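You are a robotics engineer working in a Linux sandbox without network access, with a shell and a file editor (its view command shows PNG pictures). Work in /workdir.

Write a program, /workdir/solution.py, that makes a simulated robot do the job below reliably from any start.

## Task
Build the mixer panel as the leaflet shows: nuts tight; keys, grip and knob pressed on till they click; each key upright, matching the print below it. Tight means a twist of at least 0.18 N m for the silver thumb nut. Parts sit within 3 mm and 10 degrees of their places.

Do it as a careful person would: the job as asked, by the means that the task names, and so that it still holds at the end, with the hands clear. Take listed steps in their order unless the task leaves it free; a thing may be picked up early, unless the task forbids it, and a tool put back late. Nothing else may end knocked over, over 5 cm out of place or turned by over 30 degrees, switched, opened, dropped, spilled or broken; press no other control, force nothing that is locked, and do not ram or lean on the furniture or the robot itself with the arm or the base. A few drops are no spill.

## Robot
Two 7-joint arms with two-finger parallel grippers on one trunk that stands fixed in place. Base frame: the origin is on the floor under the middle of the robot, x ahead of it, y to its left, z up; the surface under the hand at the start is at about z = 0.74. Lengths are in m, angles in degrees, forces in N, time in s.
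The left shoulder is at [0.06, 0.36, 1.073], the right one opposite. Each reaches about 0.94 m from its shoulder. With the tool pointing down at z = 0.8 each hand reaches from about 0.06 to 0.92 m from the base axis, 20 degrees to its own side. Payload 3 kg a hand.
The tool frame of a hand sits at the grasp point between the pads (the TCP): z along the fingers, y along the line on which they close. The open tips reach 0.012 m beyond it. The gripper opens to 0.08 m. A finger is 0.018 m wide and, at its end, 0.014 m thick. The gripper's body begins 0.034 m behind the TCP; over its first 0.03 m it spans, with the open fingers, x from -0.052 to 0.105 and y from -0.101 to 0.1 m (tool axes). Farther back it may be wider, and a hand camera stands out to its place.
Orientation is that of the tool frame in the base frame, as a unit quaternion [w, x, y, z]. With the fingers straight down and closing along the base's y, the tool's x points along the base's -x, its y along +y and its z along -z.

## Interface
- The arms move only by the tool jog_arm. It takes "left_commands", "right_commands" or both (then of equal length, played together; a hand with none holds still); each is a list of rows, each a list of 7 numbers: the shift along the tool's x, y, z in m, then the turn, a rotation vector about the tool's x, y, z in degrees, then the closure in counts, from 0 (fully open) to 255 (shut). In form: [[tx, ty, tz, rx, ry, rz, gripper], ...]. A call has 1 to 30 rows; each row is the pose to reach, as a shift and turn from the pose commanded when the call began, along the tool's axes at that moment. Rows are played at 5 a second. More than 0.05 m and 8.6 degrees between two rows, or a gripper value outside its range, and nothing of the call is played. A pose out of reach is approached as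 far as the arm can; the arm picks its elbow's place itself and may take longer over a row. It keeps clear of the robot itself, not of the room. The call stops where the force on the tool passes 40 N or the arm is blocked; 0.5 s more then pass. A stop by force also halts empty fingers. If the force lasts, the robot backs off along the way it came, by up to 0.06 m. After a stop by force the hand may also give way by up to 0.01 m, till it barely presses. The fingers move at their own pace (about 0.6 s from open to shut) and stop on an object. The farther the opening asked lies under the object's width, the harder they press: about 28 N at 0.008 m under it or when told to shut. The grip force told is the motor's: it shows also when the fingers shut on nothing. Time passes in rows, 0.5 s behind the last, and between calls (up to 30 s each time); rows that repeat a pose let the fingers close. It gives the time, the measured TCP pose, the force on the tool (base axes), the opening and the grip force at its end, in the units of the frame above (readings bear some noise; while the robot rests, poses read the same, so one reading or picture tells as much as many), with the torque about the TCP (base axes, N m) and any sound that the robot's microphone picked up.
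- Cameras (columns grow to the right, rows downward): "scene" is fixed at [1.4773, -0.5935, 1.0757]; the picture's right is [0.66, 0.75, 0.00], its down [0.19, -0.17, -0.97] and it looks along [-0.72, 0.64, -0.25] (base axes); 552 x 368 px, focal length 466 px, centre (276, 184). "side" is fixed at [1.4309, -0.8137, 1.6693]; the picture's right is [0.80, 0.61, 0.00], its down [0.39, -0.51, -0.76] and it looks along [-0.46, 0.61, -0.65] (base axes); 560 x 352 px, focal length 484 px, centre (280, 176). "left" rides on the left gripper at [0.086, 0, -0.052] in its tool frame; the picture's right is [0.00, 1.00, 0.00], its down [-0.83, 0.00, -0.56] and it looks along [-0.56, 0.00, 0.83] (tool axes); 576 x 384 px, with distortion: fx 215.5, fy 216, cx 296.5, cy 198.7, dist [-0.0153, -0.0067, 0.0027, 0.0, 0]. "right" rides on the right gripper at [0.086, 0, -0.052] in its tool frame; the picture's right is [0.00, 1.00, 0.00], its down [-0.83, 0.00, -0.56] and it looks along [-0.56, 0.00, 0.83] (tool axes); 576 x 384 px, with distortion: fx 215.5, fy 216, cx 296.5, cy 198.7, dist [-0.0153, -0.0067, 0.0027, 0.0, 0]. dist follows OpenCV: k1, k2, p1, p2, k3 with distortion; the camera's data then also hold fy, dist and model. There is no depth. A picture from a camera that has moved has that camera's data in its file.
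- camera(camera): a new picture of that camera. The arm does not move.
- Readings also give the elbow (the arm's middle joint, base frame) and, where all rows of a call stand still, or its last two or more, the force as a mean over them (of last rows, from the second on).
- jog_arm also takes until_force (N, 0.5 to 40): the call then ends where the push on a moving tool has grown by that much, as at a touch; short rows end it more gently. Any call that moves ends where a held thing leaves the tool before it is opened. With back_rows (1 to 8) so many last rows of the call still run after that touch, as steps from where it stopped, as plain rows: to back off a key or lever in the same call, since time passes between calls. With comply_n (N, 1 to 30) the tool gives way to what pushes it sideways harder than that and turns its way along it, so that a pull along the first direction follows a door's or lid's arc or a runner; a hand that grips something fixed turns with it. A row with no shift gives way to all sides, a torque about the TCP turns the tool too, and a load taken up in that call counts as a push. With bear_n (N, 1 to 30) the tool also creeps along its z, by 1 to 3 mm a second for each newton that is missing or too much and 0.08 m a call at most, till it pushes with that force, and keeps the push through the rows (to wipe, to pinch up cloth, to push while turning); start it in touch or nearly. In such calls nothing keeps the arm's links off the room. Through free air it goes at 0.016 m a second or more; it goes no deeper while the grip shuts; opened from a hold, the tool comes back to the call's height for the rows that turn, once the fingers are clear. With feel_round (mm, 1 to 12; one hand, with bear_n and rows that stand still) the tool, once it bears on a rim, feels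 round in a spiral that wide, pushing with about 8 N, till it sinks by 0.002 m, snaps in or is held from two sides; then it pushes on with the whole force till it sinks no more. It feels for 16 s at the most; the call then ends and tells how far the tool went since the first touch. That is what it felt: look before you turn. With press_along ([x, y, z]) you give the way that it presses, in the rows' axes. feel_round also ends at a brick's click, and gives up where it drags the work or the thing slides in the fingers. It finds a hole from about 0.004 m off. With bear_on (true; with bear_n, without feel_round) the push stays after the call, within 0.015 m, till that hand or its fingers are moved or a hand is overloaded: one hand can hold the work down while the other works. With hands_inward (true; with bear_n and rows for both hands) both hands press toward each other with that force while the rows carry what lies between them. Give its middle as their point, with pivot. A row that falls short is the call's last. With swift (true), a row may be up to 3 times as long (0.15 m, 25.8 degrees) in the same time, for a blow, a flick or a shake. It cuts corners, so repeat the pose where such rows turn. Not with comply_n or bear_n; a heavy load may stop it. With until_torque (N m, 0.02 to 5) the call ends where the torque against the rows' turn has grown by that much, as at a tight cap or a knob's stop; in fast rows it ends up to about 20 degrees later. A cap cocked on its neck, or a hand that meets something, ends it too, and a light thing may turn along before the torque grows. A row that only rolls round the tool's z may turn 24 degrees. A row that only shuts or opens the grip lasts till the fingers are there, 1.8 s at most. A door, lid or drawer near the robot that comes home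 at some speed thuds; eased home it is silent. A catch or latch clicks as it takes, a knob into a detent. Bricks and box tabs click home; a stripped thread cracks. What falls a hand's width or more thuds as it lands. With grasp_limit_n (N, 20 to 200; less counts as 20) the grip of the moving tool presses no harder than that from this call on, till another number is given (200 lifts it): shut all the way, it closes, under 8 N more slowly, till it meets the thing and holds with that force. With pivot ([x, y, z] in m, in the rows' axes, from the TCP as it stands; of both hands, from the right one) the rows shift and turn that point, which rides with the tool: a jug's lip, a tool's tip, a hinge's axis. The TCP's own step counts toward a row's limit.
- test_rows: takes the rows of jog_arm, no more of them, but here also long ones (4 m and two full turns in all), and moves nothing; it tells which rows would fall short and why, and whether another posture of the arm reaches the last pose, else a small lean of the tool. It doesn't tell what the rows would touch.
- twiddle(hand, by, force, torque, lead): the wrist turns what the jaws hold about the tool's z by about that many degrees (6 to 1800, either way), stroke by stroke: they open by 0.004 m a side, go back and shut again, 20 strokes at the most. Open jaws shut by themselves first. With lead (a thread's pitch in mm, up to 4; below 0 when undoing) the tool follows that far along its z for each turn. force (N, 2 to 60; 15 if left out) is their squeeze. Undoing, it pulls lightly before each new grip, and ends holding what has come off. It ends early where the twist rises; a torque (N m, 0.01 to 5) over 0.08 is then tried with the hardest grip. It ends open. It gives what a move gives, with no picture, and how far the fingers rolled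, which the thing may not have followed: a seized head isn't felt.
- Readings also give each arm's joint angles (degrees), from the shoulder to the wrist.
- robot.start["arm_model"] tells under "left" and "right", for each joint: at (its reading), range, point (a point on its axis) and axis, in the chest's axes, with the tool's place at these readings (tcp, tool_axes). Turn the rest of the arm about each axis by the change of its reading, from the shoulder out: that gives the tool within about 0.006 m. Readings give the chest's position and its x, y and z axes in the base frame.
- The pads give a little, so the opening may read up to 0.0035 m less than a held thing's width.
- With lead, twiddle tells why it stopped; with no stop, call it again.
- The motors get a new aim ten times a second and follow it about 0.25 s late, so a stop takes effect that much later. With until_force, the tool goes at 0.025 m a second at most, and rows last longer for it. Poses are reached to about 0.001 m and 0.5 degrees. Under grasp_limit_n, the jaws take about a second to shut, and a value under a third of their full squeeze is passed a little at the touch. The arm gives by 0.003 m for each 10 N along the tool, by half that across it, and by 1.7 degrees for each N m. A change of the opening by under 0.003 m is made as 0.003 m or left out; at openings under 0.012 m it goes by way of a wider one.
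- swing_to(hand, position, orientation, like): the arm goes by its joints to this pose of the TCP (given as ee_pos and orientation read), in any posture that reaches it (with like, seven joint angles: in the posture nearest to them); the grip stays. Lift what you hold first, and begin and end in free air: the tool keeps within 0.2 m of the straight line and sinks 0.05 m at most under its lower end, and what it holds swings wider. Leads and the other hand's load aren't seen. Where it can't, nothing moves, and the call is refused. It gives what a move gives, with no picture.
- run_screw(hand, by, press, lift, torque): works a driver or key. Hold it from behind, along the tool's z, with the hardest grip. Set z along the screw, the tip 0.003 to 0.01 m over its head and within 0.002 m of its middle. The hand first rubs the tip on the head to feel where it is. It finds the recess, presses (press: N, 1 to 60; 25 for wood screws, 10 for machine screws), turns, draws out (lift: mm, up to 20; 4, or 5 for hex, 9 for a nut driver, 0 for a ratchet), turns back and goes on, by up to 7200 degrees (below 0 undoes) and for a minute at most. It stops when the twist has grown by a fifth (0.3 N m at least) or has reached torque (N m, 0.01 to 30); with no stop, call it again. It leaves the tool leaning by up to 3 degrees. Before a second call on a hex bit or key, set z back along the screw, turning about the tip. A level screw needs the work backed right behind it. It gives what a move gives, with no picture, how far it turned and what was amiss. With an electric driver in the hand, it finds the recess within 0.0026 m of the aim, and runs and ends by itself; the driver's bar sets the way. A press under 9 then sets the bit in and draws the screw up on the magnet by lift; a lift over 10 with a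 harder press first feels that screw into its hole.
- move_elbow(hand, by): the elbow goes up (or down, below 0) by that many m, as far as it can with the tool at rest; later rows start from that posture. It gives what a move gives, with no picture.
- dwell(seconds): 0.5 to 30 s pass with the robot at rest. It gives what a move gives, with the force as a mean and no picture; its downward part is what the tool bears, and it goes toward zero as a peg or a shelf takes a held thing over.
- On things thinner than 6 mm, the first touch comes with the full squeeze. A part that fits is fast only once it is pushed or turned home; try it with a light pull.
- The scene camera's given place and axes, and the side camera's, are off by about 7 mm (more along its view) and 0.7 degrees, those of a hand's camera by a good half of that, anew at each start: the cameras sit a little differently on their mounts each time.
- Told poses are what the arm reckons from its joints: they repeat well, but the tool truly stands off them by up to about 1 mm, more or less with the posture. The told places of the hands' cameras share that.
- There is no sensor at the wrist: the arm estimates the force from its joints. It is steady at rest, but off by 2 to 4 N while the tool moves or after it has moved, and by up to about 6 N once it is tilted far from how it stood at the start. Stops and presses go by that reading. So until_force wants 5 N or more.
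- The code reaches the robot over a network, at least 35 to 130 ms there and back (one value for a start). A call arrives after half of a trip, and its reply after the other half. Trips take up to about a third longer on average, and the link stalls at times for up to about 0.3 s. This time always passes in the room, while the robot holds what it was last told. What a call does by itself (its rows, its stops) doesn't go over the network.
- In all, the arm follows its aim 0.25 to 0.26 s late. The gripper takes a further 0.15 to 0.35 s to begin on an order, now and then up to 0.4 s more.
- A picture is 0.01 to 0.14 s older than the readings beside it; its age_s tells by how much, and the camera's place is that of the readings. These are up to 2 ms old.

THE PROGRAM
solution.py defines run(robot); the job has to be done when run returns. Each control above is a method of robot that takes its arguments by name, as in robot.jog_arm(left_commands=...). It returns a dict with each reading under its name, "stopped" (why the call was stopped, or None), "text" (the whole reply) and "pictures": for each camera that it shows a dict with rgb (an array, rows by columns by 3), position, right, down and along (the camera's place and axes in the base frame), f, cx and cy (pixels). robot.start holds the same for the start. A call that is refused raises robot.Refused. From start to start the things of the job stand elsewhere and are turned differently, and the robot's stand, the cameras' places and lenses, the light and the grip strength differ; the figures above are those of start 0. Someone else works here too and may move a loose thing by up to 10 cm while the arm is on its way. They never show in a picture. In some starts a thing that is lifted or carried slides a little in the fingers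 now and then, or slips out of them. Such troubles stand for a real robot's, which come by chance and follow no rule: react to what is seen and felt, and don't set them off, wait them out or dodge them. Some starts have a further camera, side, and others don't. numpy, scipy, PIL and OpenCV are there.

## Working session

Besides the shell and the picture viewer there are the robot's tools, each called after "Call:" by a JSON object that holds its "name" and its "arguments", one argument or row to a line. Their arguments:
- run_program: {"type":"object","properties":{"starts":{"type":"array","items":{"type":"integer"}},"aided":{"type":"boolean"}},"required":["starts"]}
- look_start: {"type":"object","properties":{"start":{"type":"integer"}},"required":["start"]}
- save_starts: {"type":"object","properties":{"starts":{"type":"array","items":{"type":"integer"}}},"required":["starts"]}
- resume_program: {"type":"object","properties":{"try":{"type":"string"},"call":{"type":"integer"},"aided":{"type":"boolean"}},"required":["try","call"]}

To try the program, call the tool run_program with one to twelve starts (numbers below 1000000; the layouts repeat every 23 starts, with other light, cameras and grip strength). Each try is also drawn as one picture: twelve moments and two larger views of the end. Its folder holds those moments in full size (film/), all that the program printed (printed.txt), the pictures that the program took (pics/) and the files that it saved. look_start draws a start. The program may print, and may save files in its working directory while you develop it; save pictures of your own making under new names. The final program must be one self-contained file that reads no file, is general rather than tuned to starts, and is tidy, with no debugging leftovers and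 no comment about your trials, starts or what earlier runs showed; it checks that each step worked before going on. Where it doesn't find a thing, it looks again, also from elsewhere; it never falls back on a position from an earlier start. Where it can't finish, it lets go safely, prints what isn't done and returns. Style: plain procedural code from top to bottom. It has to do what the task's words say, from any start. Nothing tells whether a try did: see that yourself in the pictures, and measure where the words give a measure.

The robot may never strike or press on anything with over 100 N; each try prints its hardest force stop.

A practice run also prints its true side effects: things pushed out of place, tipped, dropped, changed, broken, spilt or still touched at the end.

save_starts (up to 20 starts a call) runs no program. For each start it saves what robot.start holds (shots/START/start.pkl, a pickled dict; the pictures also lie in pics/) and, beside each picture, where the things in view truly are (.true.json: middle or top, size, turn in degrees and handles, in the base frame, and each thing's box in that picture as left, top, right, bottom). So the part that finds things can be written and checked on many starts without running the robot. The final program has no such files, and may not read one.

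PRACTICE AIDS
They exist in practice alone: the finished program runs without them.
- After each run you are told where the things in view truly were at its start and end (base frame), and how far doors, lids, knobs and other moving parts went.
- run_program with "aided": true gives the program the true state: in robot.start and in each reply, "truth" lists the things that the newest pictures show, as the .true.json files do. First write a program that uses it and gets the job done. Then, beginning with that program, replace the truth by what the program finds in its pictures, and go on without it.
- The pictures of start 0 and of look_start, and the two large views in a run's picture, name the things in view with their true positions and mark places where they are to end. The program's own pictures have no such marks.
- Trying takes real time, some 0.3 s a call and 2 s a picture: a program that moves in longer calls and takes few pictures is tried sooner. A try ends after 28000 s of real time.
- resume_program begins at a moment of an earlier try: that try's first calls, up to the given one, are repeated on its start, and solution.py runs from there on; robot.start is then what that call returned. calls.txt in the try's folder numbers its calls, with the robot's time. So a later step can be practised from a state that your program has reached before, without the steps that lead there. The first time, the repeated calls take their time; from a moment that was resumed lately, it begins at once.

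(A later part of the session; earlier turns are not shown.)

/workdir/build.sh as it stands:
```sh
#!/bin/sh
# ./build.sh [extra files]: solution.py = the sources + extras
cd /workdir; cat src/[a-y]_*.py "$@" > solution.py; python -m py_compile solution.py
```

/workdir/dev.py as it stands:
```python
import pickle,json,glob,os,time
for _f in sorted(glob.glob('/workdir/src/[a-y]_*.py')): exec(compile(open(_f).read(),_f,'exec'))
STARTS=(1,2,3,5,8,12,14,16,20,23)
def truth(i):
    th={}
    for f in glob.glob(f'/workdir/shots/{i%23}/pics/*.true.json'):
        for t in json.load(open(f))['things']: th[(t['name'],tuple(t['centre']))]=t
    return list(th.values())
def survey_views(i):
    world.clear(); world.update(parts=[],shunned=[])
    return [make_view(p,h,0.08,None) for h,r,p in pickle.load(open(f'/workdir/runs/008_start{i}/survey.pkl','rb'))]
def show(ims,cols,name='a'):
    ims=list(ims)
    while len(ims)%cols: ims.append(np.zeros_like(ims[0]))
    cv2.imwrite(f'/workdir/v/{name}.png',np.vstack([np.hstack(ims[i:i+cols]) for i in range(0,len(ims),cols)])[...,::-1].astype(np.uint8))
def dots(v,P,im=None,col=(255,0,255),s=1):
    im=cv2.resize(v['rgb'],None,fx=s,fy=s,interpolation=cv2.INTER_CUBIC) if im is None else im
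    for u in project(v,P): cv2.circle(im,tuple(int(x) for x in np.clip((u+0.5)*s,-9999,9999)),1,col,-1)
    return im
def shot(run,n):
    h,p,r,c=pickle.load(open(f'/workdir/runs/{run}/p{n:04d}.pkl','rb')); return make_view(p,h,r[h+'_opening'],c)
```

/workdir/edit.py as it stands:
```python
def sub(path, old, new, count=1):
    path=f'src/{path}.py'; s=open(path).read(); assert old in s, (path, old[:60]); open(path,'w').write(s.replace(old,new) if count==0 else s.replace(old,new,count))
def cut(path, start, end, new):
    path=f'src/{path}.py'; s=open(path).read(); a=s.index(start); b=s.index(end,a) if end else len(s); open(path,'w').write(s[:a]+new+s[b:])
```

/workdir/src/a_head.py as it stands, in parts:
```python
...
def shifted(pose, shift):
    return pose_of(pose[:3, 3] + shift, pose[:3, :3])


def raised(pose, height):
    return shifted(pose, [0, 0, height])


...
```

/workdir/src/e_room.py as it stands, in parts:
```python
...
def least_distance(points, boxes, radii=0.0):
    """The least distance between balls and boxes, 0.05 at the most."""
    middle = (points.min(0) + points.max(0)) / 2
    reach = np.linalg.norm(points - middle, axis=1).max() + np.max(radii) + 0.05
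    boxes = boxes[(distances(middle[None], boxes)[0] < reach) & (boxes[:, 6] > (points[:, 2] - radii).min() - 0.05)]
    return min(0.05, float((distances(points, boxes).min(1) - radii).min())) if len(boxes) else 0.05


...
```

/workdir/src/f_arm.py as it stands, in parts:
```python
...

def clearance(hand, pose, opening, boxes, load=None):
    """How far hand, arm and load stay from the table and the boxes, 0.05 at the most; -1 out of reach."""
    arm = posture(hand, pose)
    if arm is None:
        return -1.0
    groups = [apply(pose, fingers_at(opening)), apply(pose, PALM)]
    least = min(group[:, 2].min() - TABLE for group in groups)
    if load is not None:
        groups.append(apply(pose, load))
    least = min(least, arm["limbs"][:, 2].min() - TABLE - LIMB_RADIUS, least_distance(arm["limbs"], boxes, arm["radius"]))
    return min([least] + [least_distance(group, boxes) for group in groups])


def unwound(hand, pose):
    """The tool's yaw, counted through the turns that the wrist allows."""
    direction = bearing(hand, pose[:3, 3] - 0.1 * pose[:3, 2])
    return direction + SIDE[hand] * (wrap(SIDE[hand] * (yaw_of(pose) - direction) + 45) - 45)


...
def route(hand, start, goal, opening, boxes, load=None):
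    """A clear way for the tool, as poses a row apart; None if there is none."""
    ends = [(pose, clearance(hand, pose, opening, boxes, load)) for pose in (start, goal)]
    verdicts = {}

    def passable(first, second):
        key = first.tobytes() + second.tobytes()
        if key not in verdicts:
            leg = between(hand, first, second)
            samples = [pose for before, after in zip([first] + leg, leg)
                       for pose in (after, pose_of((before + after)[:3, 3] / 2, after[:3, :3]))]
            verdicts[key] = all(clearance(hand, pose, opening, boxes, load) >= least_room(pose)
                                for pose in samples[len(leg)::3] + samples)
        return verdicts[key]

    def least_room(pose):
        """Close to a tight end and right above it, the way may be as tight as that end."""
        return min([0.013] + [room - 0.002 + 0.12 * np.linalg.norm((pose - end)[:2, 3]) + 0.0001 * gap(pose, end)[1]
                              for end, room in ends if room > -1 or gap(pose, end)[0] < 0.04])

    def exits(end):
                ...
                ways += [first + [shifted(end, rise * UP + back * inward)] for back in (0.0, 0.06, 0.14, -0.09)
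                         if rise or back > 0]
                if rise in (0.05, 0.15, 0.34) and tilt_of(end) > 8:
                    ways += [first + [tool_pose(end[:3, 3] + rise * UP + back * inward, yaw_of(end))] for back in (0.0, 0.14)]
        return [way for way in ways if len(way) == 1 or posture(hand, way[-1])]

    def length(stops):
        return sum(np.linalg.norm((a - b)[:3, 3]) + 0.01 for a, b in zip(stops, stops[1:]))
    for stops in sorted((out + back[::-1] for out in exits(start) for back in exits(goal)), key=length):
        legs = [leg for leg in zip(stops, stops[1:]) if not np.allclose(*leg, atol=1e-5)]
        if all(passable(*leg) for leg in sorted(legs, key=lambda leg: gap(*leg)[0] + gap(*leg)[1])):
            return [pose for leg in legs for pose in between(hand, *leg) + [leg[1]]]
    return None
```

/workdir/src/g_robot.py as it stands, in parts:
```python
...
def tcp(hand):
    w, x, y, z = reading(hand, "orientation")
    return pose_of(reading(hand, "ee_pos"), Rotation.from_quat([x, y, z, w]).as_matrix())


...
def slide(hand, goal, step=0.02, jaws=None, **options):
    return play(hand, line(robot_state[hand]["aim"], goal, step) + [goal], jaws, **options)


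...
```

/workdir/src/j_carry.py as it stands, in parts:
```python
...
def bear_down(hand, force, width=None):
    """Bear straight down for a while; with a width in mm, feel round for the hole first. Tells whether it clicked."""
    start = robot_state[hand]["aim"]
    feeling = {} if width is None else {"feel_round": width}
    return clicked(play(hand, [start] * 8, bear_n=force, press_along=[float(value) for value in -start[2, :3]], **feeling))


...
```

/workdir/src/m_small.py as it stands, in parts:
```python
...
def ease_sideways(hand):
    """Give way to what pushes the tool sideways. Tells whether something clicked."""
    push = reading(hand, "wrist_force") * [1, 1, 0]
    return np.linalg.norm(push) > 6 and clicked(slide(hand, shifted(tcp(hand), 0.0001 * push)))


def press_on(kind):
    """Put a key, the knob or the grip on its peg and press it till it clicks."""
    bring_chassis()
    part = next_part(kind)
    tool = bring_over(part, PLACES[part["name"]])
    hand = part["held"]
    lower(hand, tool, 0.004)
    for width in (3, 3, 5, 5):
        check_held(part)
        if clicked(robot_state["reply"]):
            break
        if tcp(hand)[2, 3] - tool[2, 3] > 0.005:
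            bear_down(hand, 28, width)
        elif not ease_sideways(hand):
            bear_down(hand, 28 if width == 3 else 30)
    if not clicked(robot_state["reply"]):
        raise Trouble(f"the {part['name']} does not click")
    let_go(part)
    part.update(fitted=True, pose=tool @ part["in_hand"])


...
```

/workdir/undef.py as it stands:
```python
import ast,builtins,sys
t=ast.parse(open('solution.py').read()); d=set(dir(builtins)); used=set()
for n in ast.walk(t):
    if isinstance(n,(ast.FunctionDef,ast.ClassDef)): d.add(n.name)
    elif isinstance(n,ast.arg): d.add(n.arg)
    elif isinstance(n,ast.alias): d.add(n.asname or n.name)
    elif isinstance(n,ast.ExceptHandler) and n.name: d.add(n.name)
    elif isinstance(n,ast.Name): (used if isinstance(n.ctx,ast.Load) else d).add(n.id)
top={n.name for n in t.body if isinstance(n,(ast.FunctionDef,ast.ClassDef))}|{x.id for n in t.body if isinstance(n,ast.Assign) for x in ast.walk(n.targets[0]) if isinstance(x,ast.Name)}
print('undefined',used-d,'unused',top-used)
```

View /workdir/v/a.png

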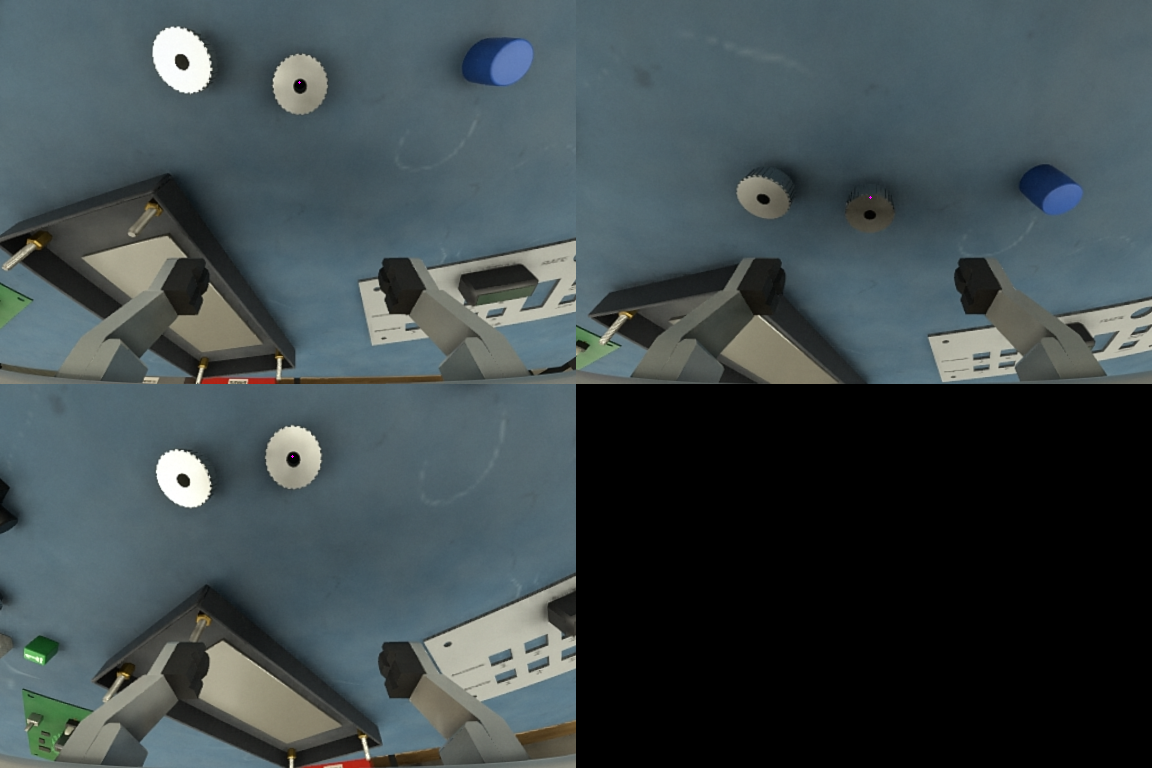

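```bash
cd /workdir; grep -E "examine|measure_small|search|TROUBLE" runs/024_start28/log.txt | grep '>>\|TROUBLE' | sed -n 1,40p | cut -c1-160; sed -n 832,880p runs/024_start28/log.txt | grep -v '^      ' | cut -c1-200
```

```text
[10 13s] >> search green green green green grip knob nut nut nut nut nut red red red red yellow 27.7s
[46 84s] >> search green green green green grip knob nut nut nut nut nut red red red red yellow 40.2s
[57 113s] >> measure_small ('red 3', '[596.9, 62.8, 740.0] y135.7 t0.0') 1.3s
[57 113s] >> examine ('red 3', 0, '[596.9, 62.8, 740.0] y135.7 t0.0') 11.1s
[60 120s] >> measure_small ('red 3', '[597.1, 62.4, 740.0] y136.2 t0.0') 0.5s
[75 143s] >> measure_small ('green 2', '[591.1, 139.9, 740.0] y166.2 t0.0') 0.2s
[75 143s] >> examine ('green 2', 0, '[591.1, 139.9, 740.0] y166.2 t0.0') 5.7s
[79 152s] >> measure_small ('green 2', '[591.3, 139.8, 740.0] y165.8 t0.0') 1.7s
[93 184s] >> measure_small ('nut', '[693.0, 190.3, 740.0] y4.7 t0.0') 0.6s
[93 184s] >> examine ('nut', 0, '[693.0, 190.3, 740.0] y4.7 t0.0') 29.1s
[95 187s] >> measure_small ('nut', '[693.3, 190.5, 740.0] y-0.5 t0.0') 0.1s
[99 194s] TROUBLE the nut is not between the fingers attempt/place_chassis/bring_chassis/clear_out/set_aside/carry_to_table/g/take
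[109 208s] >> search green green green green grip knob nut nut nut nut nut red red red red yellow 23.8s
[116 233s] >> measure_small ('nut', '[682.9, 135.8, 740.0] y5.8 t0.0') 0.1s
[116 233s] >> examine ('nut', 0, '[682.9, 135.8, 740.0] y5.8 t0.0') 14.9s
[118 235s] >> measure_small ('nut', '[683.0, 136.1, 740.0] y-0.6 t0.0') 0.1s
[131 262s] >> measure_small ('nut', '[634.6, 140.0, 740.0] y0.2 t0.0') 0.2s
[131 262s] >> examine ('nut', 0, '[634.6, 140.0, 740.0] y0.2 t0.0') 16.1s
[133 264s] >> measure_small ('nut', '[634.8, 140.2, 740.0] y-0.5 t0.0') 0.1s
[158 325s] >> measure_small ('knob', '[681.1, 287.2, 740.0] y1.3 t0.0') 0.1s
[158 325s] >> examine ('knob', 0, '[681.1, 287.2, 740.0] y1.3 t0.0') 9.9s
[160 328s] >> measure_small ('knob', '[681.6, 287.4, 740.0] y0.6 t0.0') 0.2s
[221 452s] >> measure_small ('grip', '[637.1, 24.9, 748.0] y12.7 t90.0') 0.1s
[221 452s] >> examine ('grip', 90, '[637.1, 24.9, 748.0] y12.7 t90.0') 15.1s
[224 470s] >> measure_small ('grip', '[636.0, 26.1, 748.0] y13.2 t90.0') 0.2s
[324 680s] >> measure_small ('nut', '[633.1, 372.0, 740.0] y-2.4 t0.0') 0.1s
[324 680s] >> examine ('nut', 0, '[633.1, 372.0, 740.0] y-2.4 t0.0') 8.5s
[328 692s] >> measure_small ('nut', '[633.1, 372.6, 740.0] y-2.5 t0.0') 0.1s
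[352 877s] >> measure_small ('nut', '[694.1, -72.7, 740.0] y-4.0 t0.0') 0.2s
[352 877s] >> examine ('nut', 0, '[694.1, -72.7, 740.0] y-4.0 t0.0') 10.6s
[357 892s] >> measure_small ('nut', '[693.8, -71.8, 740.0] y1.2 t0.0') 0.1s
[380 1077s] >> measure_small ('nut', '[695.2, 444.7, 740.0] y0.7 t0.0') 0.1s
[404 1270s] >> measure_small ('white', '[733.7, -120.8, 740.0] y-143.4 t0.0') 0.3s
[404 1270s] >> examine ('white', 0, '[733.7, -120.8, 740.0] y-143.4 t0.0') 10.5s
[409 1286s] >> measure_small ('nut', '[633.8, 489.7, 740.0] y-0.0 t0.0') 0.1s
[434 1475s] >> measure_small ('red 3', '[634.2, -109.1, 740.0] y-178.9 t0.0') 0.2s
[434 1475s] >> examine ('red 3', 0, '[634.2, -109.1, 740.0] y-178.9 t0.0') 8.0s
[440 1491s] >> measure_small ('red 3', '[634.1, -108.7, 740.0] y-178.9 t0.0') 0.2s
[455 1520s] >> measure_small ('red 3', '[680.4, -35.1, 740.0] y-150.4 t0.0') 0.2s
[469 1547s] >> measure_small ('red 4', '[683.8, -165.3, 740.0] y178.1 t0.0') 0.2s
[537 1688s] jog_arm left 8 attempt/free_hand/slide  [695.1, 261.7, 800.3] F [1.3, -0.2, -1.2] o 0.0174 33.8  
[538 1690s] jog_arm left 22 g/put_down/travel  [696.0, -34.4, 784.2] F [1.9, -0.6, 0.2] o 0.0174 34.1  
[539 1695s] jog_arm left 9 put_down/g/lower {'until_force': 8} [695.6, -34.3, 758.2] F [2.0, -0.2, 1.0] o 0.0174 34.0  
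[539 1697s] >> lower 0.0 2.7s
[540 1697s] jog_arm left 3 put_down/let_go/set_jaws  [695.6, -34.3, 758.2] F [1.8, -0.1, -0.1] o 0.0275 0.0  
[541 1699s] jog_arm left 4 put_down/let_go/slide  [695.5, -34.6, 792.6] F [1.5, -0.5, -0.8] o 0.0275 0.2  
[541 1700s] >> put_down ('red 1', '[695.4, -34.8, 740.0] y29.8 t0.0') 11.7s
[542 1700s] jog_arm left 6 attempt/free_hand/slide  [695.6, -33.9, 832.7] F [0.8, 0.2, -0.5] o 0.0275 0.1  
[542 1702s] >> plan_strokes [] 0.0s
[543 1702s] jog_arm left 4 examine/look_from/travel  [751.8, 11.6, 820.7] F [0.9, -0.2, -1.4] o 0.0798 0.0  
[544 1704s] camera left g/examine/look_from/look
[544 1704s] >> measure_small ('red 1', '[695.3, -34.3, 740.0] y29.7 t0.0') 0.2s
[544 1704s] >> examine ('red 1', 0, '[695.3, -34.3, 740.0] y29.7 t0.0') 4.1s
[545 1704s] jog_arm left 2 inspect/look_from/travel  [751.9, 11.6, 820.8] F [0.9, -0.3, -1.3] o 0.0798 0.1  
[546 1707s] camera left take/inspect/look_from/look
[546 1707s] >> measure_small ('red 1', '[695.3, -34.2, 740.0] y30.1 t0.0') 0.2s
[547 1707s] jog_arm left 4 g/take/travel  [696.4, -34.7, 788.5] F [1.8, -0.2, -1.3] o 0.0377 0.0  
[548 1708s] jog_arm left 8 g/take/slide {'until_force': 14} [696.3, -34.9, 758.3] F [2.0, 0.0, -0.4] o 0.0377 0.2  
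[549 1711s] jog_arm left 2 take/settle/slide  [694.8, -34.6, 758.3] F [2.3, 0.3, -0.7] o 0.0377 0.0  
[550 1712s] jog_arm left 2 take/settle/slide  [696.0, -34.2, 758.4] F [2.2, 0.3, -0.4] o 0.0377 0.1  
[551 1713s] jog_arm left 3 g/take/set_jaws  [695.9, -34.2, 758.3] F [2.0, 0.1, -0.9] o 0.0174 34.3  
[552 1714s] jog_arm left 5 g/take/slide  [695.0, -34.0, 787.7] F [1.3, 0.8, -1.3] o 0.0174 33.7  
[552 1716s] >> take ('red 1', 'left', 0, np.float64(1.8), [-0.7, 0.3, -0.3, 2.1, 7.7, 2.8]) 9.1s
[553 1716s] jog_arm left 23 press_on/bring_over/travel  [696.7, 262.1, 802.0] F [1.8, -0.5, -1.7] o 0.0174 34.2  
[554 1721s] camera left attempt/press_on/bring_over/look
[554 1721s] >> measure_panel [699.3, 171.3, 740.0] y-85.6 t0.0 0.0s
[555 1721s] jog_arm left 2 press_on/bring_over/slide  [696.0, 260.7, 801.8] F [1.3, -1.0, -2.0] o 0.0174 34.0  
[556 1722s] jog_arm left 2 bring_over/settle/slide  [696.3, 261.2, 801.9] F [1.5, -0.5, -1.2] o 0.0174 34.1  
[557 1723s] jog_arm left 9 press_on/g/lower {'until_force': 8} [697.0, 260.7, 787.1] F [1.6, -0.4, -1.1] o 0.0174 34.0 STOP stopped in row 9 (left hand): the force on the tool changed by as much as wa
[557 1726s] >> lower 0.8 4.9s
[558 1726s] jog_arm left 8 attempt/press_on/bear_down {'bear_n': 28, 'press_along': [0.00828605187936901, 0.0059489090165090715, 0.9999479745595595]} [697.5, 260.5, 785.7] F [-11.9, 2.3, 27.6] o 0.017
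[559 1728s] jog_arm left 3 press_on/let_go/set_jaws  [697.4, 260.6, 785.7] F [1.1, -0.2, -1.0] o 0.0244 0.1  
[560 1730s] jog_arm left 4 press_on/let_go/slide  [696.7, 261.4, 806.2] F [1.4, 0.0, -0.6] o 0.0244 0.1  
[560 1731s] DONE press_on ('red',)
[560 1731s] >> plan_strokes [] 0.0s
[561 1731s] jog_arm left 14 look_from/travel/travel  [500.2, 499.3, 1100.2] F [1.1, 0.2, -0.7] o 0.0244 0.0  
[562 1735s] jog_arm right 13 examine/look_from/travel  [796.7, -452.6, 819.7] F [-1.9, -1.4, -0.7] o 0.0798 0.0  
[563 1738s] camera right g/examine/look_from/look
[563 1738s] >> measure_small ('red 2', '[727.8, -425.9, 740.0] y6.5 t0.0') 0.3s
[563 1738s] >> examine ('red 2', 0, '[727.8, -425.9, 740.0] y6.5 t0.0') 6.1s
[564 1738s] jog_arm right 13 look_from/travel/travel  [499.6, -500.1, 1100.2] F [0.0, -0.2, -0.3] o 0.0798 0.0  
[565 1743s] jog_arm left 14 inspect_panel/look_from/travel  [706.8, 171.6, 911.2] F [0.8, -0.7, -0.6] o 0.0798 0.0  
[566 1747s] camera left take/inspect_panel/look_from/look
[566 1747s] >> measure_panel [699.2, 170.8, 740.0] y-85.7 t0.0 0.0s
[567 1747s] jog_arm left 14 look_from/travel/travel  [500.3, 499.5, 1100.3] F [1.3, -1.5, -1.1] o 0.0798 0.1  
```

```bash
cd /workdir; cat > e1.py <<'E'
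from edit import *
sub('f_arm','''def clearance(hand, pose, opening, boxes, load=None):
    """How far hand, arm and load stay from the table and the boxes, 0.05 at the most; -1 out of reach."""''','''def clearance(hand, pose, opening, boxes, load=None, sway=0.0):
    """How far hand, arm and load stay from the table and the boxes, 0.05 at the most; -1 out of reach."""''')
sub('f_arm','''least_distance(arm["limbs"], boxes, arm["radius"]))
    return min([least]''','''least_distance(arm["limbs"], boxes, arm["radius"] + sway))
    return min([least]''')
sub('f_arm','''    """A clear way for the tool, as poses a row apart; None if there is none."""''','''    """A clear way for the tool, as poses a row apart; None if there is none.

    The elbow sways while the tool turns, so a way is preferred that does its turning with room to spare.
    """''')
sub('f_arm','''    def passable(first, second):
        key = first.tobytes() + second.tobytes()
        if key not in verdicts:''','''    def passable(first, second, sway):
        sway *= abs(unwound(hand, first) - unwound(hand, second)) > 40
        key = first.tobytes(), second.tobytes(), sway
        if key not in verdicts:''')
sub('f_arm','all(clearance(hand, pose, opening, boxes, load) >= least_room(pose)','all(clearance(hand, pose, opening, boxes, load, sway) >= least_room(pose)')
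sub('f_arm','''    for stops in sorted((out + back[::-1] for out in exits(start) for back in exits(goal)), key=length):
''','''    ways = sorted((out + back[::-1] for out, back in itertools.product(exits(start), exits(goal))), key=length)
    for sway, stops in itertools.product((0.02, 0.0), ways):
''')
sub('f_arm','if all(passable(*leg) for leg in','if all(passable(*leg, sway) for leg in')
sub('m_small','shifted(tcp(hand), 0.0001 * push)','shifted(tcp(hand), 0.00015 * push)')
sub('m_small','''        elif not ease_sideways(hand):
            bear_down(hand, 28 if width == 3 else 30)
''','''        elif not (ease_sideways(hand) or bear_down(hand, 28 if width == 3 else 30)) and width == 5:
            slide(hand, raised(tcp(hand), -0.0015))
''')
E
python3 e1.py; ./build.sh; python3 undef.py; cat t4.py; grep -n "world" mock.py | head
```

```text
undefined set() unused {'run'}
import mock, sys, traceback, dev, plot, io, contextlib
from mock import *
G['fit_outline']=lambda v,k,p,*a:(p,1)
Mock.twiddle=lambda s,**k: dict(s.reply(),text='twist',stopped='the twist at the wrist rose to the torque asked for')
_route=route; N={}
def rt(*a):
    r=_route(*a)
    if r is None: pickle.dump((world,{k:v for k,v in robot_state.items() if k!='robot'},a),open(f'v/route{N["i"]}.pkl','wb'))
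    return r
G['route']=rt
_take=take
def tk(*a): N['takes']+=1; return _take(*a)
G['take']=tk
def full(i):
    if os.path.exists(f'worlds/{i}.pkl'):
        m=mock(1); w=pickle.load(open(f'worlds/{i}.pkl','rb')); world.clear(); world.update(w); return m
    m=mock(i); keep=dict(world); V=survey_views(i); world.update(keep)
    for k in ('red','green'):
        for n,p in enumerate(p for p in small_parts() if p['kind']==k): p['name']=f'{k} {n+1}'
    S=spot_small(V[:8],covered_boxes())
    for kind in ('grip','knob','yellow'):
        at=[p for k,p in S if k==kind]
        if at: world['parts'].append(dict(kind=kind,name=kind,pose=resting(kind,*at[0][:2],i*37,90*(kind=='grip')),exact=True,fitted=False))
    return m
def job(i,m):
    N.update(i=i,takes=0)
    steps=[('chassis',bring_chassis),('board',lambda:fit_flat('board')),('plate',lambda:fit_flat('plate'))]
    steps+=[('nut',lambda s=s:screw_on(s)) for s in STUDS]+[(k,lambda k=k:press_on(k)) for k in ['red']*4+['green']*4+['yellow','white','knob','grip']]
    out=[]; T=time.time()
    for name,f in steps:
        t0=time.time(); c=N['takes']; buf=io.StringIO()
        def g():
            try: f()
            except Trouble:
                if not buf.getvalue(): plot.plot(name=f'map{i}'); pickle.dump((world,{k:v for k,v in robot_state.items() if k!='robot'}),open(f'v/fail{i}.pkl','wb'))
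                if buf.getvalue().count('\n')>=3: raise KeyError
                raise
        try:
            with contextlib.redirect_stdout(buf): attempt(g)
            if N['takes']-c!=1 or time.time()-t0>6: out.append(f'{name[:3]}{N["takes"]-c}/{time.time()-t0:.0f}')
            if buf.getvalue(): out.append(f'[{buf.getvalue().strip()}]'.replace('\n',';'))
        except (Trouble,KeyError) as e: out.append(f'FAIL {name}: {set(buf.getvalue().splitlines())}'); break
    print(i,panel()[:2,3].round(2),round(yaw_of(panel())),'calls',m.calls,'takes',N['takes'],f'{time.time()-T:.0f}s',*out,flush=True)
if __name__=='__main__':
  for i in map(int,sys.argv[1:]): job(i,full(i))
1:# kinematic mock: no vision, parts are where the world says
26:    setup(i); m=Mock(); world['shunned']=[]
35:G['search']=lambda: world.update(outdated=False)
```

```bash
cd /workdir; sed -i "s/setup(i); m=Mock(); world\['shunned'\]=\[\]/setup(i); m=Mock(); world['shunned']=[]; world['fixture margin']=0.005/" mock.py; sed -i "s/world.update(parts=\[\],shunned=\[\])/world.update({'fixture margin':0.005},parts=[],shunned=[])/" dev.py; cat src/survey_test.py | head -5; grep -c "def run" solution.py; (timeout 400 python3 t4.py 1 10 7 &) ; timeout 400 python3 t4.py 12 5 4; sleep 20
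```

```text
import pickle
def tcp(r,h):
    w,x,y,z=r[h+'_orientation']; return pose_of(r[h+'_ee_pos'],Rotation.from_quat([x,y,z,w]).as_matrix())
def both(robot,r,goals):
    rows={}; n=1
1
1 [0.64 0.06] 58 calls 345 takes 28 29s cha4/5 red2/1 gre2/2 yel2/2 whi2/1 gri3/6
10 [0.69 0.19] 93 calls 329 takes 26 26s boa2/3 red2/4 [no hand can bring the red 1 to its place] red2/1 gre2/1 yel2/1 gri3/2
12 [ 0.75 -0.28] 96 calls 518 takes 43 60s cha4/13 boa3/5 pla3/7 nut7/12 [a small part can't be moved out of the way] nut2/1 nut2/1 red2/1 red2/1 red2/2 gre2/1 yel2/1 whi2/5 kno2/1 gri3/5
7 [0.67 0.01] 84 calls 316 takes 25 29s cha0/1 gre2/2 gre2/1 gre2/2 yel2/1 whi2/1 gri3/10
5 [0.69 0.11] -88 calls 403 takes 30 37s cha6/19 red2/1 red2/1 red2/1 gre3/2 gri2/2
4 [ 0.51 -0.23] 177 calls 285 takes 23 18s cha0/1 red2/1 red2/1 gre2/1 gre2/1 gri2/2
```

```bash
cd /workdir; mv src/survey_test.py bak/; ./build.sh src/z_dev.py
```

```text
(no output)
```

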